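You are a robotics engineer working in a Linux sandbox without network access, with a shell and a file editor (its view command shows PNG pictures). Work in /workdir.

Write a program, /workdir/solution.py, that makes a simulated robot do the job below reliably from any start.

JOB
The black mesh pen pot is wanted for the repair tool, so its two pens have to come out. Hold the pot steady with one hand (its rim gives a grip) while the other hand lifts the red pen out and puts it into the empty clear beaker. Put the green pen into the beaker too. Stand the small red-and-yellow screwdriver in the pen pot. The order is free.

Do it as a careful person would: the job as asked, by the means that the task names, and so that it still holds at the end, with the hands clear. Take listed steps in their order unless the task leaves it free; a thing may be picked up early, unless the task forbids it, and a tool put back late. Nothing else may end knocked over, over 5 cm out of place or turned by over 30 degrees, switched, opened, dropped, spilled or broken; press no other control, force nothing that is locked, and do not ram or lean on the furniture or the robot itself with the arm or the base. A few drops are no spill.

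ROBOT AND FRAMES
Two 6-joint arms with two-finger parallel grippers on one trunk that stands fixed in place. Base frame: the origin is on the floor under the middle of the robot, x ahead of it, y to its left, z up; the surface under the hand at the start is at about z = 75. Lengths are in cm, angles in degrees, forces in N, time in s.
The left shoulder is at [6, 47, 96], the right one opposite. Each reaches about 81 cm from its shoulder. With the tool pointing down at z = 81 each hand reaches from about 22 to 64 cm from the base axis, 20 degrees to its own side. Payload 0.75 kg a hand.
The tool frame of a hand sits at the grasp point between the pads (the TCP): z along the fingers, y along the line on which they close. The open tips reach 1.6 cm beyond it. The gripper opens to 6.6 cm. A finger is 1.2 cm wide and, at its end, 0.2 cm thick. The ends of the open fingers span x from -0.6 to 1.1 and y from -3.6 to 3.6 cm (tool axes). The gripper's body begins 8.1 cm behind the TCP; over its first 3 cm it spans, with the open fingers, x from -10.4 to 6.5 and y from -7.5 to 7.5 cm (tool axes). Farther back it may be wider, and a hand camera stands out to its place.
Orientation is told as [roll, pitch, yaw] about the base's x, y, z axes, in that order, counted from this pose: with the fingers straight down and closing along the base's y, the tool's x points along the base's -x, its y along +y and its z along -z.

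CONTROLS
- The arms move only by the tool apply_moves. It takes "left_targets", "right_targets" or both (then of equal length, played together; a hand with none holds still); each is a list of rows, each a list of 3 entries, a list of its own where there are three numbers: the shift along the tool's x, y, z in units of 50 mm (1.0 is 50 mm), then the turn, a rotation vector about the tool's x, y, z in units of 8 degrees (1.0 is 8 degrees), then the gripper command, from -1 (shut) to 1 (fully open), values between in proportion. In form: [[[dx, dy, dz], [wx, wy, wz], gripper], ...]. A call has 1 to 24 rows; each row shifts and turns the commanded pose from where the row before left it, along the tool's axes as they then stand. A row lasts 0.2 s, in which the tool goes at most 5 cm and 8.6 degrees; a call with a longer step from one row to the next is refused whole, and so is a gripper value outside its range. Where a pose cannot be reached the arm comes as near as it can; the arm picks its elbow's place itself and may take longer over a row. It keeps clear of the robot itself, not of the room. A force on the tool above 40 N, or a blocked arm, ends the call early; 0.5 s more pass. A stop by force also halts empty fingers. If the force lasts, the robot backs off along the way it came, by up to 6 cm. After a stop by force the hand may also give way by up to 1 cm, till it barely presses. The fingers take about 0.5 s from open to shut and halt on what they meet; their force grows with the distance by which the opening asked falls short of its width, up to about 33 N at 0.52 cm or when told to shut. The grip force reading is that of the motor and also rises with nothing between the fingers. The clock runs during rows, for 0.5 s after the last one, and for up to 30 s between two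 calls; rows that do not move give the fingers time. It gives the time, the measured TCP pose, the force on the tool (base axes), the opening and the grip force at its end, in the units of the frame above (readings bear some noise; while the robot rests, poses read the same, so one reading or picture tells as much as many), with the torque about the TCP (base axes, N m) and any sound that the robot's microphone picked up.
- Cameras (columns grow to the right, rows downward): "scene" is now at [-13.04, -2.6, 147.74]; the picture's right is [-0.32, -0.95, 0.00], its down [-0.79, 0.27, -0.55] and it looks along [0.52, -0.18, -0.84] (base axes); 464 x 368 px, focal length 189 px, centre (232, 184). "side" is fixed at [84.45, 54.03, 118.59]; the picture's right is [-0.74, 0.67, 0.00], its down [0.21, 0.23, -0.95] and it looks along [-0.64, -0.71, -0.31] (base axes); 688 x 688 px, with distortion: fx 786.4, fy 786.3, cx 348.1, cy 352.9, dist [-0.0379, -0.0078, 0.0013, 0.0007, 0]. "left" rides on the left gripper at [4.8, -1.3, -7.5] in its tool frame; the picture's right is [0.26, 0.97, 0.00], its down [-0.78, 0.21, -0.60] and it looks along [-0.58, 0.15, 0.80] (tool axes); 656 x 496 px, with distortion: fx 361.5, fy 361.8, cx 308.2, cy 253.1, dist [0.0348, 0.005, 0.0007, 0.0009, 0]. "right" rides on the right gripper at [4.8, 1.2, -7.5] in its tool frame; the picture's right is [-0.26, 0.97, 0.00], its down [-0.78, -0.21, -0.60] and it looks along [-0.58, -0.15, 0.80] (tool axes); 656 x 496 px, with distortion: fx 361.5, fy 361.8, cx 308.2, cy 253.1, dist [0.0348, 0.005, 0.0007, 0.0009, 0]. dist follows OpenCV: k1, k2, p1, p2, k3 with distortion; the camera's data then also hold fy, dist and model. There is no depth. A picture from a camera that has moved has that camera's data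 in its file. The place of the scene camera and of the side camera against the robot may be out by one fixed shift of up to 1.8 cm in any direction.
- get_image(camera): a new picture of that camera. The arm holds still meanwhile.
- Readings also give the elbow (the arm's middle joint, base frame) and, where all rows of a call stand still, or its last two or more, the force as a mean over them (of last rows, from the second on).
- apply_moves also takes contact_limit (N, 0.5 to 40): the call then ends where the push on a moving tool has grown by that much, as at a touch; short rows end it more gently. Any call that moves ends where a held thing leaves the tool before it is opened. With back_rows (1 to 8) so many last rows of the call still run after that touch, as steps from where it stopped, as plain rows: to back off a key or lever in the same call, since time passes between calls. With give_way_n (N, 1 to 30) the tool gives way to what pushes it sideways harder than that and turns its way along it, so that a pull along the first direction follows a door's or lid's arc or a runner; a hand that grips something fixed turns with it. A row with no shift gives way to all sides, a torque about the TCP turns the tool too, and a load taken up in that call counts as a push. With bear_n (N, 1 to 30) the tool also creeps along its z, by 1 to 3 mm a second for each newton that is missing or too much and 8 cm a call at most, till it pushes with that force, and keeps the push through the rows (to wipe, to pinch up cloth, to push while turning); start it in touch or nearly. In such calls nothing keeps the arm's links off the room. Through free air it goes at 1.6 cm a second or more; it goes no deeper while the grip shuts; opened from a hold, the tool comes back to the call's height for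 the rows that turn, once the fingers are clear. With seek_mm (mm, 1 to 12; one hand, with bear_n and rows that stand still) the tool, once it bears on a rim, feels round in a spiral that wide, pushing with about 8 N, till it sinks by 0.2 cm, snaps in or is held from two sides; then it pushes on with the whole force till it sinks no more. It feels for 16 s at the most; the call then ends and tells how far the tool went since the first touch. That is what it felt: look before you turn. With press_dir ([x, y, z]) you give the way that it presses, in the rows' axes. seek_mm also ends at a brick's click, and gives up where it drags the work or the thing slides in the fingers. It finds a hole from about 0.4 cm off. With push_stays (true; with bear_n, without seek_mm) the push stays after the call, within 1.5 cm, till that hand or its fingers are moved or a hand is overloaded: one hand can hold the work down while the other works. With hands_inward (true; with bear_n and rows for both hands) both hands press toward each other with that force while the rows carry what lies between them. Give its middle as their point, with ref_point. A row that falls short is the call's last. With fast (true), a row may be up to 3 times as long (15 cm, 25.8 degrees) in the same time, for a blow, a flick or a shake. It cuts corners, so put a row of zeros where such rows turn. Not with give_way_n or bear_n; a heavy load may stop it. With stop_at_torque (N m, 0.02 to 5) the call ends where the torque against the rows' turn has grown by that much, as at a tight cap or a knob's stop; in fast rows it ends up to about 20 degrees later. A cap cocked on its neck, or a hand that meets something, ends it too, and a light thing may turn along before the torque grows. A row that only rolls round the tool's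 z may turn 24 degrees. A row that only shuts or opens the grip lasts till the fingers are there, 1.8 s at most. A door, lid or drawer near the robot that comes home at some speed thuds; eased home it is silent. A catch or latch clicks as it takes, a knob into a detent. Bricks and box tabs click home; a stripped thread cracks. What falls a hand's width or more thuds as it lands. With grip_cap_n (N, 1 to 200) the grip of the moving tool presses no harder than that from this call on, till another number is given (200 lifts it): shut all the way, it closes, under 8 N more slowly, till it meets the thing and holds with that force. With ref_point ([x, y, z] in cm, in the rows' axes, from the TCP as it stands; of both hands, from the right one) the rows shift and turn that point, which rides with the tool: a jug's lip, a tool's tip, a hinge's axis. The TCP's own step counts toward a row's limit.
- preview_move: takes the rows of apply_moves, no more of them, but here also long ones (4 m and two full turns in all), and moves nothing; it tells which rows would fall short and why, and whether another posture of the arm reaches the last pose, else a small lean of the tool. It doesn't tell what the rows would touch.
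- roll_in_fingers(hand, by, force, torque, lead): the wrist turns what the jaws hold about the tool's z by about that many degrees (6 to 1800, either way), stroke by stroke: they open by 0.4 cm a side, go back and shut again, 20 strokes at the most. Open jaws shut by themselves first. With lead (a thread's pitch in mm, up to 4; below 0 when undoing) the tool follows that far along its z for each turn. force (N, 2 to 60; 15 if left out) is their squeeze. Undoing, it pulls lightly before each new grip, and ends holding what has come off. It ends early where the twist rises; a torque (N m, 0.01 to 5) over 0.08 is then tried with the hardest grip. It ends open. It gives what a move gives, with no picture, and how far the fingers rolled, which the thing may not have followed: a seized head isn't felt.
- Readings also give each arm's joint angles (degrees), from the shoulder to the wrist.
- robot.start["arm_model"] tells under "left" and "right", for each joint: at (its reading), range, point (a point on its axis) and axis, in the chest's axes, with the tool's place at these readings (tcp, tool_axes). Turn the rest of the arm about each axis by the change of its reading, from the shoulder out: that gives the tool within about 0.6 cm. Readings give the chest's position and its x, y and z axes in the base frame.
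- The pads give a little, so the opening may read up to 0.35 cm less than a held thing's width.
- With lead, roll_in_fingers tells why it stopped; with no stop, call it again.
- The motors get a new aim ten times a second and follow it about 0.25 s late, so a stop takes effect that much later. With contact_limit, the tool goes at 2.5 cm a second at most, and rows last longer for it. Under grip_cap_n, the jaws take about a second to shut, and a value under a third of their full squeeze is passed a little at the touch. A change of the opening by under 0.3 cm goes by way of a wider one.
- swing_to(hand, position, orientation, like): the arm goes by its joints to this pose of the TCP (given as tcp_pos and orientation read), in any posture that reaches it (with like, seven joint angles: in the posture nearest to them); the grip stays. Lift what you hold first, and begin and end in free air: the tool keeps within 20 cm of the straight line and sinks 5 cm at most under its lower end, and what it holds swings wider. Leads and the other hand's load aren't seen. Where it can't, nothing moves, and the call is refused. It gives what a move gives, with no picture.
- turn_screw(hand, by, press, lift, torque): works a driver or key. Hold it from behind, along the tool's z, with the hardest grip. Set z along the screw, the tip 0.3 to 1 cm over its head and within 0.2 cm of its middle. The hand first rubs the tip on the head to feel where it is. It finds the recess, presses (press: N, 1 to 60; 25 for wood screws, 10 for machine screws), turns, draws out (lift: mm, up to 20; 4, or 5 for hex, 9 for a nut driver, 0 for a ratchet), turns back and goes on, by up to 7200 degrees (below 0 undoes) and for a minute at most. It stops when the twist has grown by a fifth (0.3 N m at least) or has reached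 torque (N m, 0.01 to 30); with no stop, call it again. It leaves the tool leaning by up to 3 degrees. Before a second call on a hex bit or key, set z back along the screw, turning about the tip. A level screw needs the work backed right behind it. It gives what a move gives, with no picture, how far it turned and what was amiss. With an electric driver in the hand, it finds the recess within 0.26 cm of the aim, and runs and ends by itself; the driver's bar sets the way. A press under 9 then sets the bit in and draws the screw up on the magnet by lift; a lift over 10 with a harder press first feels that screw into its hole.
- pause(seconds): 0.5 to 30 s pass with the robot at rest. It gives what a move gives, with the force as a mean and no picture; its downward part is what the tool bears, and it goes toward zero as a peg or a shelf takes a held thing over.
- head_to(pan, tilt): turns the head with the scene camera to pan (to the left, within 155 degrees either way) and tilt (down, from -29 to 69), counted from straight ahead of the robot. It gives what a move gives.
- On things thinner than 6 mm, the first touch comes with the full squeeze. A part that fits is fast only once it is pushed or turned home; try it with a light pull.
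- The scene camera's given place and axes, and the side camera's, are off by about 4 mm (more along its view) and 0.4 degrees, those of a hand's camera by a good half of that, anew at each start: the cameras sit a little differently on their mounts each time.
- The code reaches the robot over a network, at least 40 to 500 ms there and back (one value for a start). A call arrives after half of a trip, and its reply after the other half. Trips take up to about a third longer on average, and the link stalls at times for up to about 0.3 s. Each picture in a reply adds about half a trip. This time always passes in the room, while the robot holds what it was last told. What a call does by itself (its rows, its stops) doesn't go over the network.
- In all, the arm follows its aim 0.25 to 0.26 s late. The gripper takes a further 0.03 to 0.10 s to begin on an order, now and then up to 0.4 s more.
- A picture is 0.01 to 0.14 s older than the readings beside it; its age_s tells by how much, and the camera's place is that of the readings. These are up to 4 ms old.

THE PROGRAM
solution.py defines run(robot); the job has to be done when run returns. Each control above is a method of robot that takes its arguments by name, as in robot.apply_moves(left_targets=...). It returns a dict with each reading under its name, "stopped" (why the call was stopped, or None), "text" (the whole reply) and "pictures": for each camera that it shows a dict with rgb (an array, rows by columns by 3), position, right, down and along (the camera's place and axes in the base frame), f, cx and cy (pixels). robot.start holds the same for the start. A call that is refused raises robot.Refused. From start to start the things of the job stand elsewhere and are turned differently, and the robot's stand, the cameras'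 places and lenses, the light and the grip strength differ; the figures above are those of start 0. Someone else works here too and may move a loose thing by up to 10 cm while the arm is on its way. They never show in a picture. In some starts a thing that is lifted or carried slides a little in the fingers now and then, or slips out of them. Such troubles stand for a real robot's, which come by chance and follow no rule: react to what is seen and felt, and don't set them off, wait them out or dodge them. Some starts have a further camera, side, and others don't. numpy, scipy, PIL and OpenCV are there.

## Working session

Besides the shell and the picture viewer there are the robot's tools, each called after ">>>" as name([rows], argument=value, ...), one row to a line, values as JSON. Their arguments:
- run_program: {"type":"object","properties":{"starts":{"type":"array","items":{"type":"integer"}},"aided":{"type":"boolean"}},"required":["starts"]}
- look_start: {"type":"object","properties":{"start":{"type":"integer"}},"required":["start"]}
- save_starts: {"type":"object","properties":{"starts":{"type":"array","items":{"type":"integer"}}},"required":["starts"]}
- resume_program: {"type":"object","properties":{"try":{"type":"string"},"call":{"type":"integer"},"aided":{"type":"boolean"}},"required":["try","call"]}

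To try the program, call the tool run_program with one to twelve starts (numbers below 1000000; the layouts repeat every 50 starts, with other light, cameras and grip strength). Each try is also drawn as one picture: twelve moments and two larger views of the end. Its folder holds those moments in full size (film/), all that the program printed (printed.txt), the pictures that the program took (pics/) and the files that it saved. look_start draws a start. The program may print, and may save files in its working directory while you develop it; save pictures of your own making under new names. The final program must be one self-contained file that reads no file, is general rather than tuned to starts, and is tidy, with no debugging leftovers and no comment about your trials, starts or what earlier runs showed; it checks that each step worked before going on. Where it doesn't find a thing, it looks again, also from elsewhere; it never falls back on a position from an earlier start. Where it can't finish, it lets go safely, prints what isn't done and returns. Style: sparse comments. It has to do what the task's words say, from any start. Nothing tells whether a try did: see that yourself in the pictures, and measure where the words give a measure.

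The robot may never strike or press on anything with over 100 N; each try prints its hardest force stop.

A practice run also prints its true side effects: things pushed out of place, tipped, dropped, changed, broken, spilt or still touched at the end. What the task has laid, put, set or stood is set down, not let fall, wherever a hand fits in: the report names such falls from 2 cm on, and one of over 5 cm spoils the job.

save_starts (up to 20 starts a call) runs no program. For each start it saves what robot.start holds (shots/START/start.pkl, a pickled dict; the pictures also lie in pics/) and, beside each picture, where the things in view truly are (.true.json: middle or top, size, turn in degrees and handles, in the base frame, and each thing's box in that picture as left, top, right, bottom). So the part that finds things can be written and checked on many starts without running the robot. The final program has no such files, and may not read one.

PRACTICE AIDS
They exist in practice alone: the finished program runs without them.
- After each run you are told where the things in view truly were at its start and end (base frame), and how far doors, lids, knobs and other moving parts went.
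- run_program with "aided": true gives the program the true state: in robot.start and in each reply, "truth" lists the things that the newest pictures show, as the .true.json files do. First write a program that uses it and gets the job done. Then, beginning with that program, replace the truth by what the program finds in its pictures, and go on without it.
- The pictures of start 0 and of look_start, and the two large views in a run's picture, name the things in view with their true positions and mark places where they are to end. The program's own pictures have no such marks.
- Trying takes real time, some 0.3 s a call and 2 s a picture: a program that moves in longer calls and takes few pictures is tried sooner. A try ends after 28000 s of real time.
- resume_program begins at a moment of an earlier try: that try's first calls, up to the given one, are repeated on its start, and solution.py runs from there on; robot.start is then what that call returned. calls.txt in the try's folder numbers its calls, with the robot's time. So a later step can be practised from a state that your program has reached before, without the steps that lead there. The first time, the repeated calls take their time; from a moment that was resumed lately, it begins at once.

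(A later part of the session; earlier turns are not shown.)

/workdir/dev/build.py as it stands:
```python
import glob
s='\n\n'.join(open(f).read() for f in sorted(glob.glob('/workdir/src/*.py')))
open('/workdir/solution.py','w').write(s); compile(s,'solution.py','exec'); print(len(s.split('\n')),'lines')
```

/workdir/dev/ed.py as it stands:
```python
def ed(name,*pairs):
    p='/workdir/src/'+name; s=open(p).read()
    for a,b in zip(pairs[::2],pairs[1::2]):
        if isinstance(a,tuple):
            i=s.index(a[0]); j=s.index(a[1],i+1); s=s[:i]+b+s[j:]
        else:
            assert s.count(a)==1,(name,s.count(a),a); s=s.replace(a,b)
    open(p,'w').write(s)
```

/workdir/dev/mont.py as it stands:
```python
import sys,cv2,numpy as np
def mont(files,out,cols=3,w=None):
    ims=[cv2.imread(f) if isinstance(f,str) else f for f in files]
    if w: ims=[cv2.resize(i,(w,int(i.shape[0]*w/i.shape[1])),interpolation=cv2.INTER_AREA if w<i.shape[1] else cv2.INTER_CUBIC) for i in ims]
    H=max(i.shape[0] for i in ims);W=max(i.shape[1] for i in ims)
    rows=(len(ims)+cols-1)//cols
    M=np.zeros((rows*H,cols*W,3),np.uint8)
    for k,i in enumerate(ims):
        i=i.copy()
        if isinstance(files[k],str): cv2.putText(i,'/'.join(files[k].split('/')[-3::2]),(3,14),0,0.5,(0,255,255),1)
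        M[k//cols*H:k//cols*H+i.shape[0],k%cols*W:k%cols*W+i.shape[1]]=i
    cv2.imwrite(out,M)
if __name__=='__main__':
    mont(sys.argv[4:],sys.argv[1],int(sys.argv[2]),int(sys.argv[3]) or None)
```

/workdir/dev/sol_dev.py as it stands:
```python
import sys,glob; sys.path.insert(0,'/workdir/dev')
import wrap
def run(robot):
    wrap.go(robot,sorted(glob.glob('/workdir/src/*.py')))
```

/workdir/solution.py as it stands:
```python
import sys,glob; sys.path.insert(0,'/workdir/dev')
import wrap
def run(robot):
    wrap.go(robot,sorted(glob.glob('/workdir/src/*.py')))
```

```bash
cd /workdir && grep -n "def heave" -A28 src/b_arm.py && grep -n "note_free_side" -B12 -A4 src/h_look.py && python dev/build.py && python -m pyflakes solution.py; awk 'length>100' solution.py | head; cp dev/sol_dev.py solution.py
```

```text
186:    def heave(self, height, aside=0):
187-        """Move slowly by the shoulder alone, so that no other joint's play comes in."""
188-        goal, sweep = self.raised(self.q, height), np.cross(UP, self.p - self.shoulder)
189-        goal[0] += dot(aside, sweep) / dot(sweep, sweep)
190-        self.lead(np.linspace(self.q, goal, int(abs(height) / 0.15) + 2)[1:])
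191-
192-    def lower(self, goal, touching):
193-        """Sink in ever smaller steps unless held up; returns the height left over the goal."""
194-        lag, across = 0, self.R[:, 1]
195-        while (height := self.p[2] - goal[2]) > 0.08 and lag < 0.8:
196-            before, step = self.p[2], max(height - 0.6, height / 3, 0.07)
197-            end = self.forward(self.raised(self.q, -height))[0]
198-            self.heave(-step, dot(goal - end, across) * across)
199-            sunk = before - self.p[2]
200-            lag = max(lag + step - sunk, 0)
201-            if touching and sunk < 0.04 and (lag > 0.4 or height < 0.25):
202-                break
203-        return self.p[2] - goal[2]
204-
205-    def grip(self, opening, force=200):
206-        self.send([], opening, rest=6, grip_cap_n=force)
74-            return False
75-        for rod in self.contents(vessel):
76-            rod.foot = rod.foot + x[:3] - vessel.foot
77-        vessel.foot, vessel.cov, arm.tilt = x[:3], cov[:3, :3], x[3:]
78-        return True
79-
80-    @staticmethod
81-    def spot_lying(view, rod, around, within, least=0.53):
82-        x, quality = rod.fit_lying(view, lambda s: norm(s[:, :2] - around[:2], axis=1) < within)
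83-        rod.place = None
84-        if quality > least:
85-            rod.put(x, ON_TABLE)
86:            rod.note_free_side(view)
87-        return quality if rod.place else 0
88-
89-    def follow_rod(self, view, arm, rod):
90-        """Renew the pose of a rod that ought to be about where it was."""
1679 lines
python3.13: No module named pyflakes
```

>>> run_program(starts=[460], aided=true)

```text
start 460: the program ran to its end; ended at 300 s after 149 calls; force stops 0; side effects: none; picture: runs/084_start460/film.png
truly, at the start (base frame, cm): pen pot middle [26.5, -4.2, 79.9], turned 63.0 degrees; pen middle [27.6, -3.9, 81.4], turned 64.0 degrees; pen middle [25.9, -3.1, 81.4], turned 60.0 degrees; red screwdriver middle [58.1, -12.2, 75.7], turned -151.0 degrees; pen pot top [26.5, -4.2, 75.4], turned 63.0 degrees; lab beaker middle [25.5, 11.6, 79.7], turned 15.0 degrees; thumb stick middle [47.6, -2.0, 78.2], turned to -0.0 degrees (shut 0.0, open 20.0); thumb stick middle [53.7, 1.1, 78.3], turned to -0.0 degrees (shut 0.0, open 20.0); ribbon cable middle [50.4, -4.3, 77.7], turned to 0.1 degrees (shut 0.0, open 50.0); opened gamepad middle [51.6, -1.6, 76.6], turned -90.0 degrees; worn battery pack middle [46.8, -4.4, 75.3], turned -34.0 degrees; ribbon loop middle [52.1, -5.3, 78.1], turned to -0.0 degrees (shut 0.0, open 50.0); pair of tweezers middle [48.2, -19.9, 75.5], turned -134.0 degrees; tweezer leg middle [47.8, -21.1, 75.5], turned to -0.0 degrees (shut 0.0, open 4.0); flex tail middle [57.3, -2.4, 78.4], turned to -0.0 degrees (shut 0.0, open 50.0); flex contact pad middle [54.6, -7.6, 78.3], turned to 1.5 degrees (shut 0.0, open 50.0)
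truly, at the end (base frame, cm): pen pot middle [26.3, -3.9, 79.9], turned 67.0 degrees; pen middle [27.0, 12.5, 81.9], turned 59.0 degrees; beaker top [25.7, 11.6, 75.4], turned 15.0 degrees; pen middle [24.7, 13.4, 82.4], turned 126.0 degrees; red screwdriver middle [26.7, -4.3, 79.9], turned 151.0 degrees; pen pot top [26.3, -3.9, 75.4], turned 67.0 degrees; iron's power key middle [47.8, 41.6, 77.2], slid to -0.0 (shut 0.0, open 0.2); cordless soldering iron middle [47.8, 41.7, 76.2], turned -90.0 degrees; tweezer leg middle [47.8, -21.1, 75.5], turned to -0.0 degrees (shut 0.0, open 4.0); pair of tweezers middle [48.2, -19.9, 75.5], turned -134.0 degrees; soldering tray middle [51.5, 41.0, 75.7], turned -90.0 degrees; green circuit board middle [54.2, 36.0, 75.6], turned -90.0 degrees; inner frame middle [54.3, -19.3, 75.7], turned -123.0 degrees; lab beaker middle [25.5, 11.6, 79.7], turned 15.0 degrees; red circuit board middle [46.5, -57.0, 75.3], turned -90.0 degrees
truly, parts that move: thumb stick turns from 0 (shut) to 20 (open) degrees: -0 at the start, -0 to -0 on the way, -0 at the end; thumb stick turns from 0 (shut) to 20 (open) degrees: -0 at the start, -0 to -0 on the way, -0 at the end; ribbon cable turns from 0 (shut) to 50 (open) degrees: 0.1 at the start, 0.1 to 0.1 on the way, 0.1 at the end; ribbon loop turns from 0 (shut) to 50 (open) degrees: -0 at the start, -0 to -0 on the way, -0 at the end; tweezer leg turns from 0 (shut) to 4 (open) degrees: -0 at the start, -0 to -0 on the way, -0 at the end; flex tail turns from 0 (shut) to 50 (open) degrees: -0 at the start, -0 to -0 on the way, -0 at the end; flex contact pad turns from 0 (shut) to 50 (open) degrees: 1.5 at the start, 1.5 to 1.5 on the way, 1.5 at the end; flex cable turns from 0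 (shut) to 50 (open) degrees: -0 at the start, -0 to -0 on the way, -0 at the end
43 near r lifted 4
149 Done: both pens are in the beaker and the screwdriver stands in the pen pot.
```

```bash
cd /workdir && cd dev && python - <<'E'
from ed import ed
ed('b_arm.py', '''"""Move slowly by the shoulder alone, so that no other joint's play comes in."""''', '''"""Move up and aside by the shoulder alone, so that no other joint's play comes in."""''')
E
cd .. && python dev/build.py && cp solution.py dev/final_g.py && awk 'length>100' solution.py | head; head -20 solution.py
```

```text
1679 lines
"""Move two pens from the mesh pot to the beaker, then stand the screwdriver in the pot.

Lengths are in cm and angles in radians. The arms' readings are only roughly true, so every
grasp and every placing is aimed by fitting a model of the thing to the hand camera's picture.
"""
from copy import copy

import cv2
import numpy as np
from numpy.linalg import norm
from scipy.interpolate import interpn
from scipy.linalg import block_diag
from scipy.spatial.transform import Rotation

DEG = np.pi / 180
UP = np.array([0.0, 0.0, 1.0])
TABLE = 75.0
STAND_FRONT, STAND_TOP = 17.0, 83.5
CLUTTER_FRONT, CLUTTER_TOP = 38.0, 78.7
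# Tall things stand along the back of the bench and in its far left corner.
```

>>> run_program(starts=[472,473,474,475,476,477,478,479,480,481])

```text
start 472: the program ran to its end; ended at 333 s after 150 calls; force stops 0; side effects: none; picture: runs/085_start472/film.png
truly, at the start (base frame, cm): pen pot middle [35.3, -3.3, 79.9], turned -65.0 degrees; pen middle [34.9, -4.3, 81.4], turned -64.0 degrees; beaker top [35.1, 24.6, 75.4], turned -8.0 degrees; pen middle [36.5, -3.5, 81.4], turned -68.0 degrees; red screwdriver middle [58.1, -12.2, 75.7], turned -151.0 degrees; pen pot top [35.3, -3.3, 75.4], turned -65.0 degrees; lab beaker middle [34.9, 24.6, 79.7], turned -8.0 degrees; pair of tweezers middle [48.2, -19.9, 75.5], turned -134.0 degrees; tweezer leg middle [47.8, -21.1, 75.5], turned to -0.0 degrees (shut 0.0, open 4.0); swivel cap middle [52.9, -15.1, 75.8], turned to -0.0 degrees (shut 0.0, open 360.0); thumb stick middle [47.6, -2.0, 78.2], turned to -0.0 degrees (shut 0.0, open 20.0); inner frame middle [54.3, -19.3, 75.7], turned -123.0 degrees; ribbon cable middle [50.4, -4.3, 77.7], turned to 0.1 degrees (shut 0.0, open 50.0); ribbon loop middle [52.1, -5.3, 78.1], turned to -0.0 degrees (shut 0.0, open 50.0); flex contact pad middle [54.6, -7.6, 78.3], turned to 1.5 degrees (shut 0.0, open 50.0); worn battery pack middle [46.8, -4.4, 75.3], turned -34.0 degrees
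truly, at the end (base frame, cm): pen pot middle [35.4, -3.0, 79.9], turned -64.0 degrees; pen middle [34.0, 25.2, 81.4], turned -177.0 degrees; beaker top [35.1, 24.6, 75.4], turned -8.0 degrees; pen middle [33.7, 23.3, 82.0], turned -110.0 degrees; red screwdriver middle [36.1, -3.0, 79.9], turned -165.0 degrees; pen pot top [35.4, -3.0, 75.4], turned -64.0 degrees; lab beaker middle [34.9, 24.6, 79.7], turned -8.0 degrees; iron's power key middle [47.8, 41.6, 77.2], slid to -0.0 (shut 0.0, open 0.2); cordless soldering iron middle [47.8, 41.7, 76.2], turned -90.0 degrees; soldering tray middle [51.5, 41.0, 75.7], turned -90.0 degrees; tweezer leg middle [47.8, -21.1, 75.5], turned to -0.0 degrees (shut 0.0, open 4.0); pair of tweezers middle [48.2, -19.9, 75.5], turned -134.0 degrees; green circuit board middle [54.2, 36.0, 75.6], turned -90.0 degrees; swivel cap middle [32.9, -3.9, 84.8], turned to -0.8 degrees (shut 0.0, open 360.0); inner frame middle [54.3, -19.3, 75.7], turned -123.0 degrees; red circuit board middle [46.5, -57.0, 75.3], turned -90.0 degrees
truly, parts that move: tweezer leg turns from 0 (shut) to 4 (open) degrees: -0 at the start, -0 to -0 on the way, -0 at the end; swivel cap turns from 0 (shut) to 360 (open) degrees: -0 at the start, -1.3 to -0 on the way, -0.8 at the end; thumb stick turns from 0 (shut) to 20 (open) degrees: -0 at the start, -0 to -0 on the way, -0 at the end; ribbon cable turns from 0 (shut) to 50 (open) degrees: 0.1 at the start, 0.1 to 0.1 on the way, 0.1 at the end; ribbon loop turns from 0 (shut) to 50 (open) degrees: -0 at the start, -0 to -0 on the way, -0 at the end; flex contact pad turns from 0 (shut) to 50 (open) degrees: 1.5 at the start, 1.5 to 1.5 on the way, 1.5 at the end; thumb stick turns from 0 (shut) to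 20 (open) degrees: -0 at the start, -0 to -0 on the way, -0 at the end; thumb stick turns from 0 (shut) to 20 (open) degrees: -0 at the start, -0 to -0 on the way, -0 at the end
Done: both pens are in the beaker and the screwdriver stands in the pen pot.

start 473: the program ran to its end; ended at 404 s after 175 calls; force stops 0; side effects: none; picture: runs/085_start473/film.png
truly, at the start (base frame, cm): pen pot middle [27.3, -13.5, 79.9], turned -12.0 degrees; pen middle [27.8, -14.5, 81.4], turned -12.0 degrees; beaker top [31.9, 23.5, 75.4], turned 28.0 degrees; pen middle [28.2, -12.7, 81.4], turned -15.0 degrees; red screwdriver middle [58.1, -12.2, 75.7], turned -151.0 degrees; pen pot top [27.3, -13.5, 75.4], turned -12.0 degrees; lab beaker middle [31.7, 23.4, 79.7], turned 28.0 degrees; thumb stick middle [47.6, -2.0, 78.2], turned to -0.0 degrees (shut 0.0, open 20.0); worn battery pack middle [46.8, -4.4, 75.3], turned -34.0 degrees; ribbon cable middle [50.4, -4.3, 77.7], turned to 0.1 degrees (shut 0.0, open 50.0); thumb stick middle [53.7, 1.1, 78.3], turned to -0.0 degrees (shut 0.0, open 20.0); opened gamepad middle [51.6, -1.7, 76.6], turned -90.0 degrees; ribbon loop middle [52.1, -5.3, 78.1], turned to -0.0 degrees (shut 0.0, open 50.0); flex contact pad middle [54.6, -7.7, 78.3], turned to 1.5 degrees (shut 0.0, open 50.0); flex tail middle [57.3, -2.4, 78.4], turned to -0.0 degrees (shut 0.0, open 50.0); key board middle [55.6, -4.1, 77.2], turned -90.0 degrees
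truly, at the end (base frame, cm): pen pot middle [27.2, -13.2, 79.9], turned -11.0 degrees; pen middle [31.1, 21.6, 81.9], turned -168.0 degrees; beaker top [31.9, 23.5, 75.4], turned 28.0 degrees; pen middle [30.9, 23.3, 81.5], turned -146.0 degrees; red screwdriver middle [27.5, -14.0, 79.9], turned 149.0 degrees; lab beaker middle [31.7, 23.4, 79.7], turned 28.0 degrees; swivel cap middle [24.6, -12.3, 84.8], turned to 1.5 degrees (shut 0.0, open 360.0); cordless soldering iron middle [47.8, 41.7, 76.2], turned -90.0 degrees; soldering tray middle [51.5, 41.0, 75.7], turned -90.0 degrees; tweezer leg middle [47.8, -21.1, 75.5], turned to -0.0 degrees (shut 0.0, open 4.0); pair of tweezers middle [48.2, -19.9, 75.5], turned -134.0 degrees; green circuit board middle [54.2, 36.0, 75.6], turned -90.0 degrees; inner frame middle [54.3, -19.3, 75.7], turned -123.0 degrees; red circuit board middle [46.5, -57.0, 75.3], turned -90.0 degrees
truly, parts that move: thumb stick turns from 0 (shut) to 20 (open) degrees: -0 at the start, -0 to -0 on the way, -0 at the end; ribbon cable turns from 0 (shut) to 50 (open) degrees: 0.1 at the start, 0.1 to 0.1 on the way, 0.1 at the end; thumb stick turns from 0 (shut) to 20 (open) degrees: -0 at the start, -0 to -0 on the way, -0 at the end; ribbon loop turns from 0 (shut) to 50 (open) degrees: -0 at the start, -0 to -0 on the way, -0 at the end; flex contact pad turns from 0 (shut) to 50 (open) degrees: 1.5 at the start, 1.5 to 1.5 on the way, 1.5 at the end; flex tail turns from 0 (shut) to 50 (open) degrees: -0 at the start, -0 to -0 on the way, -0 at the end; tweezer leg turns from 0 (shut) to 4 (open) degrees: -0 at the start, -0 to -0 on the way, -0 at the end; iron's power key slides from 0 (shut) to 2 (open) mm: -0 at the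 start, -0 to -0 on the way, -0 at the end
Setback: something is in the way of the left hand.
Done: both pens are in the beaker and the screwdriver stands in the pen pot.

start 474: the program ran to its end; ended at 362 s after 144 calls; force stops 0; side effects: trigger right tipped; trigger right was pushed out of place; picture: runs/085_start474/film.png
truly, at the start (base frame, cm): pen pot middle [24.6, -8.4, 79.9], turned -53.0 degrees; pen middle [24.4, -9.5, 81.4], turned -52.0 degrees; beaker top [30.4, 9.6, 75.4], turned 48.0 degrees; pen middle [25.8, -8.4, 81.4], turned -56.0 degrees; red screwdriver middle [58.1, -12.2, 75.7], turned -151.0 degrees; pen pot top [24.6, -8.4, 75.4], turned -53.0 degrees; lab beaker middle [30.3, 9.5, 79.7], turned 48.0 degrees; pair of tweezers middle [48.2, -19.9, 75.5], turned -134.0 degrees; tweezer leg middle [47.8, -21.1, 75.5], turned to -0.0 degrees (shut 0.0, open 4.0); thumb stick middle [47.6, -2.0, 78.2], turned to -0.0 degrees (shut 0.0, open 20.0); swivel cap middle [52.9, -15.1, 75.8], turned to -0.0 degrees (shut 0.0, open 360.0); inner frame middle [54.3, -19.3, 75.7], turned -123.0 degrees; ribbon loop middle [52.1, -5.3, 78.1], turned to -0.0 degrees (shut 0.0, open 50.0); ribbon cable middle [50.4, -4.3, 77.7], turned to 0.1 degrees (shut 0.0, open 50.0); flex contact pad middle [54.6, -7.7, 78.3], turned to 1.5 degrees (shut 0.0, open 50.0); worn battery pack middle [46.8, -4.4, 75.3], turned -34.0 degrees
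truly, at the end (base frame, cm): pen pot middle [25.0, -8.5, 79.9], turned -49.0 degrees; pen middle [30.5, 8.6, 81.5], turned -62.0 degrees; beaker top [30.4, 9.6, 75.4], turned 48.0 degrees; pen middle [31.4, 9.1, 81.5], turned -66.0 degrees; red screwdriver middle [25.7, -8.7, 79.9], turned 136.0 degrees; pen pot top [25.0, -8.5, 75.4], turned -49.0 degrees; cordless soldering iron middle [47.8, 41.7, 76.2], turned -90.0 degrees; soldering tray middle [51.5, 41.0, 75.7], turned -90.0 degrees; tweezer leg middle [47.8, -21.1, 75.5], turned to -0.0 degrees (shut 0.0, open 4.0); pair of tweezers middle [48.2, -19.9, 75.5], turned -134.0 degrees; green circuit board middle [54.2, 36.0, 75.6], turned -90.0 degrees; swivel cap middle [23.3, -6.4, 84.8], turned to 0.6 degrees (shut 0.0, open 360.0); lab beaker middle [30.3, 9.5, 79.7], turned 48.0 degrees; inner frame middle [54.3, -19.3, 75.7], turned -123.0 degrees; red circuit board middle [46.5, -57.0, 75.3], turned -90.0 degrees
truly, parts that move: tweezer leg turns from 0 (shut) to 4 (open) degrees: -0 at the start, -0 to -0 on the way, -0 at the end; thumb stick turns from 0 (shut) to 20 (open) degrees: -0 at the start, -0 to -0 on the way, -0 at the end; swivel cap turns from 0 (shut) to 360 (open) degrees: -0 at the start, -0.8 to 0.6 on the way, 0.6 at the end; ribbon loop turns from 0 (shut) to 50 (open) degrees: -0 at the start, -0 to -0 on the way, -0 at the end; ribbon cable turns from 0 (shut) to 50 (open) degrees: 0.1 at the start, 0.1 to 0.1 on the way, 0.1 at the end; flex contact pad turns from 0 (shut) to 50 (open) degrees: 1.5 at the start, 1.5 to 1.5 on the way, 1.5 at the end; thumb stick turns from 0 (shut) to 20 (open) degrees: -0 at the start, -0 to -0 on the way, -0 at the end; thumb stick turns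 from 0 (shut) to 20 (open) degrees: -0 at the start, -0 to -0 on the way, -0 at the end
Setback: the red pen is not where it was.
Setback: the green pen is not where it was.
Done: both pens are in the beaker and the screwdriver stands in the pen pot.

start 475: the program ran to its end; ended at 549 s after 242 calls; force stops 0; side effects: none; picture: runs/085_start475/film.png
truly, at the start (base frame, cm): pen pot middle [24.3, -14.2, 79.9], turned 46.0 degrees; pen middle [25.4, -14.3, 81.4], turned 46.0 degrees; beaker top [27.4, 16.2, 75.4], turned 164.0 degrees; pen middle [24.1, -13.0, 81.4], turned 43.0 degrees; red screwdriver middle [53.1, -12.2, 75.7], turned -151.0 degrees; pen pot top [24.3, -14.2, 75.4], turned 46.0 degrees; thumb stick middle [42.6, -2.0, 78.2], turned to -0.0 degrees (shut 0.0, open 20.0); lab beaker middle [27.6, 16.2, 79.7], turned 164.0 degrees; thumb stick middle [48.7, 1.1, 78.3], turned to -0.0 degrees (shut 0.0, open 20.0); ribbon cable middle [45.4, -4.3, 77.7], turned to 0.1 degrees (shut 0.0, open 50.0); ribbon loop middle [47.1, -5.3, 78.1], turned to -0.0 degrees (shut 0.0, open 50.0); opened gamepad middle [46.6, -1.6, 76.6], turned -90.0 degrees; worn battery pack middle [41.8, -4.4, 75.3], turned -34.0 degrees; flex tail middle [52.3, -2.4, 78.4], turned to -0.0 degrees (shut 0.0, open 50.0); flex contact pad middle [49.6, -7.6, 78.3], turned to 1.5 degrees (shut 0.0, open 50.0); key board middle [50.6, -4.1, 77.2], turned -90.0 degrees
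truly, at the end (base frame, cm): pen pot middle [24.4, -13.9, 79.9], turned 46.0 degrees; pen middle [28.4, 14.8, 81.6], turned 1.0 degrees; beaker top [27.4, 16.2, 75.4], turned 164.0 degrees; pen middle [28.4, 16.0, 81.4], turned -6.0 degrees; red screwdriver middle [23.4, -14.0, 80.2], turned 156.0 degrees; pen pot top [24.4, -13.9, 75.4], turned 46.0 degrees; iron's power key middle [42.8, 41.6, 77.2], slid to -0.0 (shut 0.0, open 0.2); swivel cap middle [21.0, -13.0, 85.6], turned to 0.5 degrees (shut 0.0, open 360.0); cordless soldering iron middle [42.8, 41.7, 76.2], turned -90.0 degrees; tweezer leg middle [42.8, -21.1, 75.5], turned to -0.0 degrees (shut 0.0, open 4.0); pair of tweezers middle [43.2, -19.9, 75.5], turned -134.0 degrees; soldering tray middle [46.5, 41.0, 75.7], turned -90.0 degrees; green circuit board middle [49.2, 36.0, 75.6], turned -90.0 degrees; lab beaker middle [27.6, 16.2, 79.7], turned 164.0 degrees; inner frame middle [49.3, -19.3, 75.7], turned -123.0 degrees; test key middle [58.7, -47.4, 76.8], slid to -0.0 (shut 0.0, open 0.2)
truly, parts that move: thumb stick turns from 0 (shut) to 20 (open) degrees: -0 at the start, -0 to -0 on the way, -0 at the end; thumb stick turns from 0 (shut) to 20 (open) degrees: -0 at the start, -0 to -0 on the way, -0 at the end; ribbon cable turns from 0 (shut) to 50 (open) degrees: 0.1 at the start, 0.1 to 0.1 on the way, 0.1 at the end; ribbon loop turns from 0 (shut) to 50 (open) degrees: -0 at the start, -0 to -0 on the way, -0 at the end; flex tail turns from 0 (shut) to 50 (open) degrees: -0 at the start, -0 to -0 on the way, -0 at the end; flex contact pad turns from 0 (shut) to 50 (open) degrees: 1.5 at the start, 1.5 to 1.5 on the way, 1.5 at the end; tweezer leg turns from 0 (shut) to 4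 (open) degrees: -0 at the start, -0 to -0 on the way, -0 at the end; test key slides from 0 (shut) to 2 (open) mm: -0 at the start, -0 to -0 on the way, -0 at the end
Setback: the red pen came along.
Setback: the right arm stopped: stopped in row 8 (right hand): the held thing left the tool; the commanded pose is now the measured one.
Setback: the screwdriver is not in the fingers.
Done: both pens are in the beaker and the screwdriver stands in the pen pot.

start 476: the program ran to its end; ended at 380 s after 157 calls; force stops 0; side effects: none; picture: runs/085_start476/film.png
truly, at the start (base frame, cm): pen pot middle [32.1, -13.9, 79.9], turned 97.0 degrees; pen middle [32.9, -13.1, 81.4], turned 97.0 degrees; beaker top [33.7, 20.0, 75.4], turned 120.0 degrees; pen middle [31.0, -13.3, 81.4], turned 94.0 degrees; red screwdriver middle [53.1, -12.2, 75.7], turned -151.0 degrees; pen pot top [32.1, -13.9, 75.4], turned 97.0 degrees; lab beaker middle [33.8, 19.8, 79.7], turned 120.0 degrees; thumb stick middle [42.6, -2.0, 78.2], turned to -0.0 degrees (shut 0.0, open 20.0); pair of tweezers middle [43.2, -19.9, 75.5], turned -134.0 degrees; tweezer leg middle [42.8, -21.1, 75.5], turned to -0.0 degrees (shut 0.0, open 4.0); ribbon cable middle [45.4, -4.3, 77.7], turned to 0.1 degrees (shut 0.0, open 50.0); thumb stick middle [48.7, 1.1, 78.3], turned to -0.0 degrees (shut 0.0, open 20.0); worn battery pack middle [41.8, -4.4, 75.3], turned -34.0 degrees; inner frame middle [49.3, -19.3, 75.7], turned -123.0 degrees; ribbon loop middle [47.1, -5.3, 78.1], turned to -0.0 degrees (shut 0.0, open 50.0); opened gamepad middle [46.6, -1.6, 76.6], turned -90.0 degrees
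truly, at the end (base frame, cm): pen pot middle [31.4, -13.8, 79.9], turned 102.0 degrees; pen middle [33.4, 19.4, 81.6], turned -144.0 degrees; beaker top [33.7, 20.0, 75.4], turned 120.0 degrees; pen middle [34.8, 20.6, 81.7], turned -26.0 degrees; red screwdriver middle [31.8, -14.3, 79.9], turned 128.0 degrees; pen pot top [31.4, -13.8, 75.4], turned 102.0 degrees; iron's power key middle [42.8, 41.6, 77.2], slid to -0.0 (shut 0.0, open 0.2); swivel cap middle [29.7, -11.6, 84.7], turned to -0.7 degrees (shut 0.0, open 360.0); lab beaker middle [33.8, 19.8, 79.7], turned 120.0 degrees; cordless soldering iron middle [42.8, 41.7, 76.2], turned -90.0 degrees; soldering tray middle [46.5, 41.0, 75.7], turned -90.0 degrees; green circuit board middle [49.2, 36.0, 75.6], turned -90.0 degrees; tweezer leg middle [42.8, -21.1, 75.5], turned to -0.0 degrees (shut 0.0, open 4.0); pair of tweezers middle [43.2, -19.9, 75.5], turned -134.0 degrees; inner frame middle [49.3, -19.3, 75.7], turned -123.0 degrees; test key middle [58.7, -47.4, 76.8], slid to -0.0 (shut 0.0, open 0.2)
truly, parts that move: thumb stick turns from 0 (shut) to 20 (open) degrees: -0 at the start, -0 to -0 on the way, -0 at the end; tweezer leg turns from 0 (shut) to 4 (open) degrees: -0 at the start, -0 to -0 on the way, -0 at the end; ribbon cable turns from 0 (shut) to 50 (open) degrees: 0.1 at the start, 0.1 to 0.1 on the way, 0.1 at the end; thumb stick turns from 0 (shut) to 20 (open) degrees: -0 at the start, -0 to -0 on the way, -0 at the end; ribbon loop turns from 0 (shut) to 50 (open) degrees: -0 at the start, -0 to -0 on the way, -0 at the end; flex tail turns from 0 (shut) to 50 (open) degrees: -0 at the start, -0 to -0 on the way, -0 at the end; iron's power key slides from 0 (shut) to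 2 (open) mm: -0 at the start, -0 to -0 on the way, -0 at the end; test key slides from 0 (shut) to 2 (open) mm: -0 at the start, -0 to -0 on the way, -0 at the end
Done: both pens are in the beaker and the screwdriver stands in the pen pot.

start 477: the program ran to its end; ended at 325 s after 150 calls; force stops 0; side effects: none; picture: runs/085_start477/film.png
truly, at the start (base frame, cm): pen pot middle [31.4, -13.5, 79.9], turned 102.0 degrees; pen middle [32.1, -12.6, 81.4], turned 102.0 degrees; beaker top [31.2, 17.2, 75.4], turned -23.0 degrees; pen middle [30.3, -13.0, 81.4], turned 99.0 degrees; red screwdriver middle [53.1, -17.2, 75.7], turned -151.0 degrees; pen pot top [31.4, -13.5, 75.4], turned 102.0 degrees; lab beaker middle [31.0, 17.3, 79.7], turned -23.0 degrees; thumb stick middle [42.6, -7.0, 78.2], turned to -0.0 degrees (shut 0.0, open 20.0); thumb stick middle [48.7, -3.9, 78.3], turned to -0.0 degrees (shut 0.0, open 20.0); opened gamepad middle [46.6, -6.6, 76.6], turned -90.0 degrees; ribbon cable middle [45.4, -9.3, 77.7], turned to 0.1 degrees (shut 0.0, open 50.0); ribbon loop middle [47.1, -10.3, 78.1], turned to -0.0 degrees (shut 0.0, open 50.0); worn battery pack middle [41.8, -9.4, 75.3], turned -34.0 degrees; flex tail middle [52.3, -7.4, 78.4], turned to -0.0 degrees (shut 0.0, open 50.0); key board middle [50.6, -9.1, 77.2], turned -90.0 degrees; flex contact pad middle [49.6, -12.6, 78.3], turned to 1.5 degrees (shut 0.0, open 50.0)
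truly, at the end (base frame, cm): pen pot middle [31.0, -13.1, 79.9], turned 107.0 degrees; pen middle [29.3, 18.2, 82.2], turned 161.0 degrees; beaker top [31.2, 17.2, 75.4], turned -23.0 degrees; pen middle [31.1, 18.1, 81.5], turned 105.0 degrees; red screwdriver middle [31.5, -12.9, 79.8], turned -164.0 degrees; pen pot top [31.0, -13.1, 75.4], turned 107.0 degrees; swivel cap middle [28.3, -13.8, 84.7], turned to -0.3 degrees (shut 0.0, open 360.0); cordless soldering iron middle [42.8, 36.7, 76.2], turned -90.0 degrees; tweezer leg middle [42.8, -26.1, 75.5], turned to -0.0 degrees (shut 0.0, open 4.0); pair of tweezers middle [43.2, -24.9, 75.5], turned -134.0 degrees; soldering tray middle [46.5, 36.0, 75.7], turned -90.0 degrees; lab beaker middle [31.0, 17.3, 79.7], turned -23.0 degrees; green circuit board middle [49.2, 31.0, 75.6], turned -90.0 degrees; inner frame middle [49.3, -24.3, 75.7], turned -123.0 degrees; kitchen scale tare button middle [42.4, 56.5, 76.9], slid to -0.0 (shut 0.0, open 0.2); solder reel middle [57.9, 42.2, 76.2], turned -130.0 degrees
truly, parts that move: thumb stick turns from 0 (shut) to 20 (open) degrees: -0 at the start, -0 to -0 on the way, -0 at the end; thumb stick turns from 0 (shut) to 20 (open) degrees: -0 at the start, -0 to -0 on the way, -0 at the end; ribbon cable turns from 0 (shut) to 50 (open) degrees: 0.1 at the start, 0.1 to 0.1 on the way, 0.1 at the end; ribbon loop turns from 0 (shut) to 50 (open) degrees: -0 at the start, -0 to -0 on the way, -0 at the end; flex tail turns from 0 (shut) to 50 (open) degrees: -0 at the start, -0 to -0 on the way, -0 at the end; flex contact pad turns from 0 (shut) to 50 (open) degrees: 1.5 at the start, 1.5 to 1.5 on the way, 1.5 at the end; tweezer leg turns from 0 (shut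) to 4 (open) degrees: -0 at the start, -0 to -0 on the way, -0 at the end; swivel cap turns from 0 (shut) to 360 (open) degrees: -0 at the start, -0.5 to -0 on the way, -0.3 at the end
Done: both pens are in the beaker and the screwdriver stands in the pen pot.

start 478: the program ran to its end; ended at 391 s after 168 calls; force stops 0; side effects: none; picture: runs/085_start478/film.png
truly, at the start (base frame, cm): pen pot middle [36.5, -15.5, 79.9], turned -113.0 degrees; pen middle [35.4, -15.9, 81.4], turned -112.0 degrees; beaker top [26.4, 18.4, 75.4], turned 174.0 degrees; pen middle [37.1, -16.5, 81.4], turned -116.0 degrees; red screwdriver middle [58.1, -12.2, 75.7], turned -151.0 degrees; pen pot top [36.5, -15.5, 75.4], turned -113.0 degrees; lab beaker middle [26.6, 18.4, 79.7], turned 174.0 degrees; thumb stick middle [47.6, -2.0, 78.2], turned to -0.0 degrees (shut 0.0, open 20.0); ribbon cable middle [50.4, -4.3, 77.7], turned to 0.1 degrees (shut 0.0, open 50.0); thumb stick middle [53.7, 1.1, 78.3], turned to -0.0 degrees (shut 0.0, open 20.0); worn battery pack middle [46.8, -4.4, 75.3], turned -34.0 degrees; opened gamepad middle [51.6, -1.7, 76.6], turned -90.0 degrees; ribbon loop middle [52.1, -5.3, 78.1], turned to -0.0 degrees (shut 0.0, open 50.0); flex tail middle [57.3, -2.4, 78.4], turned to -0.0 degrees (shut 0.0, open 50.0); flex contact pad middle [54.6, -7.7, 78.3], turned to 1.5 degrees (shut 0.0, open 50.0); key board middle [55.6, -4.1, 77.2], turned -90.0 degrees
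truly, at the end (base frame, cm): pen pot middle [36.1, -15.2, 79.9], turned -116.0 degrees; pen middle [26.2, 17.5, 81.6], turned -139.0 degrees; beaker top [26.4, 18.4, 75.4], turned 174.0 degrees; pen middle [26.6, 19.9, 82.1], turned 69.0 degrees; red screwdriver middle [35.9, -14.3, 80.3], turned 141.0 degrees; pen pot top [36.1, -15.2, 75.4], turned -116.0 degrees; swivel cap middle [33.9, -12.6, 85.6], turned to 1.0 degrees (shut 0.0, open 360.0); cordless soldering iron middle [47.8, 41.7, 76.2], turned -90.0 degrees; lab beaker middle [26.6, 18.4, 79.7], turned 174.0 degrees; soldering tray middle [51.5, 41.0, 75.7], turned -90.0 degrees; tweezer leg middle [47.8, -21.1, 75.5], turned to -0.0 degrees (shut 0.0, open 4.0); pair of tweezers middle [48.2, -19.9, 75.5], turned -134.0 degrees; green circuit board middle [54.2, 36.0, 75.6], turned -90.0 degrees; inner frame middle [54.3, -19.3, 75.7], turned -123.0 degrees; red circuit board middle [46.5, -57.0, 75.3], turned -90.0 degrees
truly, parts that move: thumb stick turns from 0 (shut) to 20 (open) degrees: -0 at the start, -0 to -0 on the way, -0 at the end; ribbon cable turns from 0 (shut) to 50 (open) degrees: 0.1 at the start, 0.1 to 0.1 on the way, 0.1 at the end; thumb stick turns from 0 (shut) to 20 (open) degrees: -0 at the start, -0 to -0 on the way, -0 at the end; ribbon loop turns from 0 (shut) to 50 (open) degrees: -0 at the start, -0 to -0 on the way, -0 at the end; flex tail turns from 0 (shut) to 50 (open) degrees: -0 at the start, -0 to -0 on the way, -0 at the end; flex contact pad turns from 0 (shut) to 50 (open) degrees: 1.5 at the start, 1.5 to 1.5 on the way, 1.5 at the end; tweezer leg turns from 0 (shut) to 4 (open) degrees: -0 at the start, -0 to -0 on the way, -0 at the end; swivel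 cap turns from 0 (shut) to 360 (open) degrees: -0 at the start, -0 to 1 on the way, 1 at the end
Done: both pens are in the beaker and the screwdriver stands in the pen pot.

start 479: the program ran to its end; ended at 707 s after 252 calls; force stops 0; side effects: none; picture: runs/085_start479/film.png
truly, at the start (base frame, cm): pen pot middle [25.5, -6.2, 79.9], turned -7.0 degrees; pen middle [26.1, -7.1, 81.4], turned -6.0 degrees; beaker top [38.2, -5.4, 75.4], turned 85.0 degrees; pen middle [26.3, -5.3, 81.4], turned -10.0 degrees; red screwdriver middle [58.1, -17.2, 75.7], turned -151.0 degrees; pen pot top [25.5, -6.2, 75.4], turned -7.0 degrees; lab beaker middle [38.2, -5.6, 79.7], turned 85.0 degrees; pair of tweezers middle [48.2, -24.9, 75.5], turned -134.0 degrees; tweezer leg middle [47.8, -26.1, 75.5], turned to -0.0 degrees (shut 0.0, open 4.0); inner frame middle [54.3, -24.3, 75.7], turned -123.0 degrees; swivel cap middle [52.9, -20.1, 75.8], turned to -0.0 degrees (shut 0.0, open 360.0); flex contact pad middle [54.6, -12.6, 78.3], turned to 1.5 degrees (shut 0.0, open 50.0); thumb stick middle [47.6, -7.0, 78.2], turned to -0.0 degrees (shut 0.0, open 20.0); ribbon loop middle [52.1, -10.3, 78.1], turned to -0.0 degrees (shut 0.0, open 50.0); ribbon cable middle [50.4, -9.3, 77.7], turned to 0.1 degrees (shut 0.0, open 50.0); worn battery pack middle [46.8, -9.4, 75.3], turned -34.0 degrees
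truly, at the end (base frame, cm): pen pot middle [25.5, -6.6, 79.9], turned 1.0 degrees; pen middle [39.2, -7.0, 82.0], turned -87.0 degrees; beaker top [38.2, -5.4, 75.4], turned 85.0 degrees; pen middle [37.2, -7.3, 82.2], turned -141.0 degrees; red screwdriver middle [25.7, -6.0, 80.2], turned 97.0 degrees; pen pot top [25.5, -6.6, 75.4], turned 1.0 degrees; iron's power key middle [47.8, 36.6, 77.2], slid to -0.0 (shut 0.0, open 0.2); cordless soldering iron middle [47.8, 36.7, 76.2], turned -90.0 degrees; pair of tweezers middle [48.2, -24.9, 75.5], turned -134.0 degrees; tweezer leg middle [47.8, -26.1, 75.5], turned to -0.0 degrees (shut 0.0, open 4.0); soldering tray middle [51.5, 36.0, 75.7], turned -90.0 degrees; inner frame middle [54.3, -24.3, 75.7], turned -123.0 degrees; green circuit board middle [54.2, 31.0, 75.6], turned -90.0 degrees; kitchen scale tare button middle [47.4, 56.5, 76.9], slid to -0.0 (shut 0.0, open 0.2); flex contact pad middle [54.6, -12.6, 78.3], turned to 1.5 degrees (shut 0.0, open 50.0); lab beaker middle [38.2, -5.6, 79.7], turned 85.0 degrees
truly, parts that move: tweezer leg turns from 0 (shut) to 4 (open) degrees: -0 at the start, -0 to -0 on the way, -0 at the end; swivel cap turns from 0 (shut) to 360 (open) degrees: -0 at the start, -0.4 to 0.4 on the way, 0.1 at the end; flex contact pad turns from 0 (shut) to 50 (open) degrees: 1.5 at the start, 1.5 to 1.5 on the way, 1.5 at the end; thumb stick turns from 0 (shut) to 20 (open) degrees: -0 at the start, -0 to -0 on the way, -0 at the end; ribbon loop turns from 0 (shut) to 50 (open) degrees: -0 at the start, -0 to -0 on the way, -0 at the end; ribbon cable turns from 0 (shut) to 50 (open) degrees: 0.1 at the start, 0.1 to 0.1 on the way, 0.1 at the end; thumb stick turns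 from 0 (shut) to 20 (open) degrees: -0 at the start, -0 to -0 on the way, -0 at the end; thumb stick turns from 0 (shut) to 20 (open) degrees: -0 at the start, -0 to -0 on the way, -0 at the end
Setback: the right arm stopped: stopped in row 14 (right hand): the held thing left the tool; the commanded pose is now the measured one.
Setback: the red pen is not in the fingers.
Setback: something is in the way of the right hand.
Setback: the red pen hung by its point.
Done: both pens are in the beaker and the screwdriver stands in the pen pot.

start 480: the program ran to its end; ended at 399 s after 187 calls; force stops 0; side effects: none; picture: runs/085_start480/film.png
truly, at the start (base frame, cm): pen pot middle [26.4, -4.4, 79.9], turned -124.0 degrees; pen middle [25.3, -4.5, 81.4], turned -123.0 degrees; beaker top [26.3, 7.4, 75.4], turned -53.0 degrees; pen middle [26.8, -5.5, 81.4], turned -127.0 degrees; red screwdriver middle [53.1, -17.2, 75.7], turned -151.0 degrees; pen pot top [26.4, -4.4, 75.4], turned -124.0 degrees; lab beaker middle [26.2, 7.5, 79.7], turned -53.0 degrees; pair of tweezers middle [43.2, -24.9, 75.5], turned -134.0 degrees; tweezer leg middle [42.8, -26.1, 75.5], turned to -0.0 degrees (shut 0.0, open 4.0); swivel cap middle [47.9, -20.1, 75.8], turned to -0.0 degrees (shut 0.0, open 360.0); inner frame middle [49.3, -24.3, 75.7], turned -123.0 degrees; flex contact pad middle [49.6, -12.6, 78.3], turned to 1.5 degrees (shut 0.0, open 50.0); ribbon loop middle [47.1, -10.3, 78.1], turned to -0.0 degrees (shut 0.0, open 50.0); ribbon cable middle [45.4, -9.3, 77.7], turned to 0.1 degrees (shut 0.0, open 50.0); thumb stick middle [42.6, -7.0, 78.2], turned to -0.0 degrees (shut 0.0, open 20.0); worn battery pack middle [41.8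, -9.4, 75.3], turned -34.0 degrees
truly, at the end (base frame, cm): pen pot middle [26.1, -4.3, 79.9], turned -123.0 degrees; pen middle [25.3, 7.5, 81.5], turned -169.0 degrees; pen middle [24.7, 6.2, 82.3], turned 170.0 degrees; red screwdriver middle [26.3, -4.3, 80.1], turned 114.0 degrees; pen pot top [26.1, -4.3, 75.4], turned -123.0 degrees; cordless soldering iron middle [42.8, 36.7, 76.2], turned -90.0 degrees; tweezer leg middle [42.8, -26.1, 75.5], turned to -0.0 degrees (shut 0.0, open 4.0); pair of tweezers middle [43.2, -24.9, 75.5], turned -134.0 degrees; soldering tray middle [46.5, 36.0, 75.7], turned -90.0 degrees; green circuit board middle [49.2, 31.0, 75.6], turned -90.0 degrees; inner frame middle [49.3, -24.3, 75.7], turned -123.0 degrees; kitchen scale tare button middle [42.4, 56.5, 76.9], slid to -0.0 (shut 0.0, open 0.2); flex contact pad middle [49.6, -12.6, 78.3], turned to 1.5 degrees (shut 0.0, open 50.0); solder reel middle [57.9, 42.2, 76.2], turned -130.0 degrees; blue circuit board middle [58.5, 34.0, 75.3], turned -90.0 degrees; cure key middle [67.0, 42.8, 81.6], slid to -0.0 (shut 0.0, open 0.2)
truly, parts that move: tweezer leg turns from 0 (shut) to 4 (open) degrees: -0 at the start, -0 to -0 on the way, -0 at the end; swivel cap turns from 0 (shut) to 360 (open) degrees: -0 at the start, -0.8 to 0.1 on the way, 0.1 at the end; flex contact pad turns from 0 (shut) to 50 (open) degrees: 1.5 at the start, 1.5 to 1.5 on the way, 1.5 at the end; ribbon loop turns from 0 (shut) to 50 (open) degrees: -0 at the start, -0 to -0 on the way, -0 at the end; ribbon cable turns from 0 (shut) to 50 (open) degrees: 0.1 at the start, 0.1 to 0.1 on the way, 0.1 at the end; thumb stick turns from 0 (shut) to 20 (open) degrees: -0 at the start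, -0 to -0 on the way, -0 at the end; thumb stick turns from 0 (shut) to 20 (open) degrees: -0 at the start, -0 to -0 on the way, -0 at the end; thumb stick turns from 0 (shut) to 20 (open) degrees: -0 at the start, -0 to -0 on the way, -0 at the end
Done: both pens are in the beaker and the screwdriver stands in the pen pot.

start 481: the program ran to its end; ended at 369 s after 155 calls; force stops 0; side effects: none; picture: runs/085_start481/film.png
truly, at the start (base frame, cm): pen pot middle [27.4, -12.8, 79.9], turned 160.0 degrees; pen middle [27.0, -11.8, 81.4], turned 160.0 degrees; beaker top [25.3, 21.5, 75.4], turned -156.0 degrees; pen middle [26.4, -13.5, 81.4], turned 157.0 degrees; red screwdriver middle [53.1, -7.2, 75.7], turned -151.0 degrees; pen pot top [27.4, -12.8, 75.4], turned 160.0 degrees; thumb stick middle [42.6, 3.0, 78.2], turned to -0.0 degrees (shut 0.0, open 20.0); ribbon cable middle [45.4, 0.7, 77.7], turned to 0.1 degrees (shut 0.0, open 50.0); thumb stick middle [48.7, 6.1, 78.3], turned to -0.0 degrees (shut 0.0, open 20.0); ribbon loop middle [47.1, -0.3, 78.1], turned to -0.0 degrees (shut 0.0, open 50.0); opened gamepad middle [46.6, 3.3, 76.6], turned -90.0 degrees; worn battery pack middle [41.8, 0.6, 75.3], turned -34.0 degrees; lab beaker middle [25.5, 21.6, 79.7], turned -156.0 degrees; flex contact pad middle [49.6, -2.7, 78.3], turned to 1.5 degrees (shut 0.0, open 50.0); flex tail middle [52.3, 2.6, 78.4], turned to -0.0 degrees (shut 0.0, open 50.0); key board middle [50.6, 0.9, 77.2], turned -90.0 degrees
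truly, at the end (base frame, cm): pen pot middle [27.4, -12.5, 79.9], turned 160.0 degrees; pen middle [24.4, 21.0, 81.5], turned -118.0 degrees; beaker top [25.3, 21.5, 75.4], turned -156.0 degrees; pen middle [27.9, 22.7, 82.4], turned 26.0 degrees; red screwdriver middle [26.9, -11.8, 80.3], turned 137.0 degrees; pen pot top [27.4, -12.5, 75.4], turned 160.0 degrees; lab beaker middle [25.5, 21.6, 79.7], turned -156.0 degrees; cordless soldering iron middle [42.8, 46.7, 76.2], turned -90.0 degrees; green circuit board middle [49.2, 41.0, 75.6], turned -90.0 degrees; swivel cap middle [25.0, -10.1, 85.6], turned to -0.6 degrees (shut 0.0, open 360.0); soldering tray middle [46.5, 46.0, 75.7], turned -90.0 degrees; red circuit board middle [41.5, -52.0, 75.3], turned -90.0 degrees; test key middle [58.7, -42.4, 76.8], slid to -0.0 (shut 0.0, open 0.2); tweezer leg middle [42.8, -16.1, 75.5], turned to -0.0 degrees (shut 0.0, open 4.0); pair of tweezers middle [43.2, -14.9, 75.5], turned -134.0 degrees; blue circuit board middle [58.5, 44.0, 75.3], turned -90.0 degrees
truly, parts that move: thumb stick turns from 0 (shut) to 20 (open) degrees: -0 at the start, -0 to -0 on the way, -0 at the end; ribbon cable turns from 0 (shut) to 50 (open) degrees: 0.1 at the start, 0.1 to 0.1 on the way, 0.1 at the end; thumb stick turns from 0 (shut) to 20 (open) degrees: -0 at the start, -0 to -0 on the way, -0 at the end; ribbon loop turns from 0 (shut) to 50 (open) degrees: -0 at the start, -0 to -0 on the way, -0 at the end; flex contact pad turns from 0 (shut) to 50 (open) degrees: 1.5 at the start, 1.5 to 1.5 on the way, 1.5 at the end; flex tail turns from 0 (shut) to 50 (open) degrees: -0 at the start, -0 to -0 on the way, -0 at the end; thumb stick turns from 0 (shut) to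 20 (open) degrees: -0 at the start, -0 to -0 on the way, -0 at the end; tweezer leg turns from 0 (shut) to 4 (open) degrees: -0 at the start, -0 to -0 on the way, -0 at the end
Done: both pens are in the beaker and the screwdriver stands in the pen pot.
```

```bash
cd /workdir && tail -62 runs/085_start474/calls.txt | cut -c1-200; ls runs/085_start474/pics | grep png | tail -20; cat dev/rj.py | head -60
```

```text
83 230.2 s apply_moves
84 232.4 s apply_moves
85 237.6 s apply_moves
86 242.0 s apply_moves
87 242.3 s get_image
88 245.3 s apply_moves
89 245.7 s get_image
90 251.0 s apply_moves
91 251.3 s get_image
92 257.3 s apply_moves
93 260.8 s apply_moves
94 261.1 s get_image
95 265.1 s apply_moves
96 268.2 s apply_moves
97 268.5 s get_image
98 271.2 s apply_moves
99 271.6 s get_image
100 281.4 s apply_moves
101 281.7 s get_image
102 283.5 s apply_moves
103 283.8 s get_image
104 285.6 s apply_moves
105 285.9 s get_image
106 288.3 s apply_moves
107 288.6 s get_image
108 290.4 s apply_moves
109 291.8 s apply_moves
110 293.2 s apply_moves
111 295.4 s apply_moves
112 295.7 s get_image
113 298.0 s apply_moves
114 299.6 s apply_moves
115 301.0 s apply_moves
116 302.5 s apply_moves
117 303.9 s apply_moves
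118 305.2 s apply_moves
119 306.6 s apply_moves
120 309.4 s apply_moves
121 311.4 s apply_moves
122 313.2 s apply_moves
123 317.0 s apply_moves
124 319.5 s apply_moves
125 319.8 s get_image
126 326.2 s apply_moves
127 326.5 s get_image
128 331.3 s apply_moves
129 331.6 s get_image
130 334.3 s apply_moves
131 334.6 s get_image
132 337.1 s apply_moves
133 340.4 s apply_moves
134 341.7 s apply_moves
135 342.1 s get_image
136 344.3 s apply_moves
137 346.2 s apply_moves
138 348.0 s apply_moves
139 349.8 s apply_moves
140 352.0 s apply_moves
141 354.5 s apply_moves
142 356.9 s apply_moves
143 357.2 s get_image
144 361.7 s apply_moves
097_right.png
100_right.png
102_right.png
108_right.png
110_right.png
113_right.png
116_left.png
120_right.png
122_right.png
125_right.png
127_right.png
129_right.png
131_right.png
136_right.png
151_right.png
153_right.png
155_right.png
158_right.png
162_right.png
171_right.png
from rp import *
import json
def jview(run,n,st,gap=0.78,hand='left'):
    rb=types.SimpleNamespace(start=st); a=Arm(rb,hand); pic=st['pictures'][hand]
    e0=a.R.T@(pic['position']-a.p); calibrate(a,pic)
    f=f'/workdir/runs/{run}/pics/{n:03d}_{hand}'; d=json.load(open(f+'.json')); d['rgb']=cv2.imread(f+'.png')[...,::-1].copy()
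    ax=np.array([d['right'],d['down'],d['along']]); a.R=ax.T@a.sight; a.p=np.array(d['position'])-a.R@e0; a.gap=gap
    v=View(d,a); v.arm=a; return v
```

```bash
cd /workdir && P=runs/085_start474/pics; python dev/mont.py /tmp/m.png 2 656 $P/125_right.png $P/131_right.png $P/136_right.png $P/151_right.png; ls runs/085_start474/ runs/085_start474/film
```

```text
runs/085_start474/:
calls.txt
film
film.png
pics
printed.txt
solution.py

runs/085_start474/film:
00_0s.png
01_22s.png
02_51s.png
03_71s.png
04_131s.png
05_147s.png
06_174s.png
07_199s.png
08_238s.png
09_281s.png
10_317s.png
11_362s.png
```

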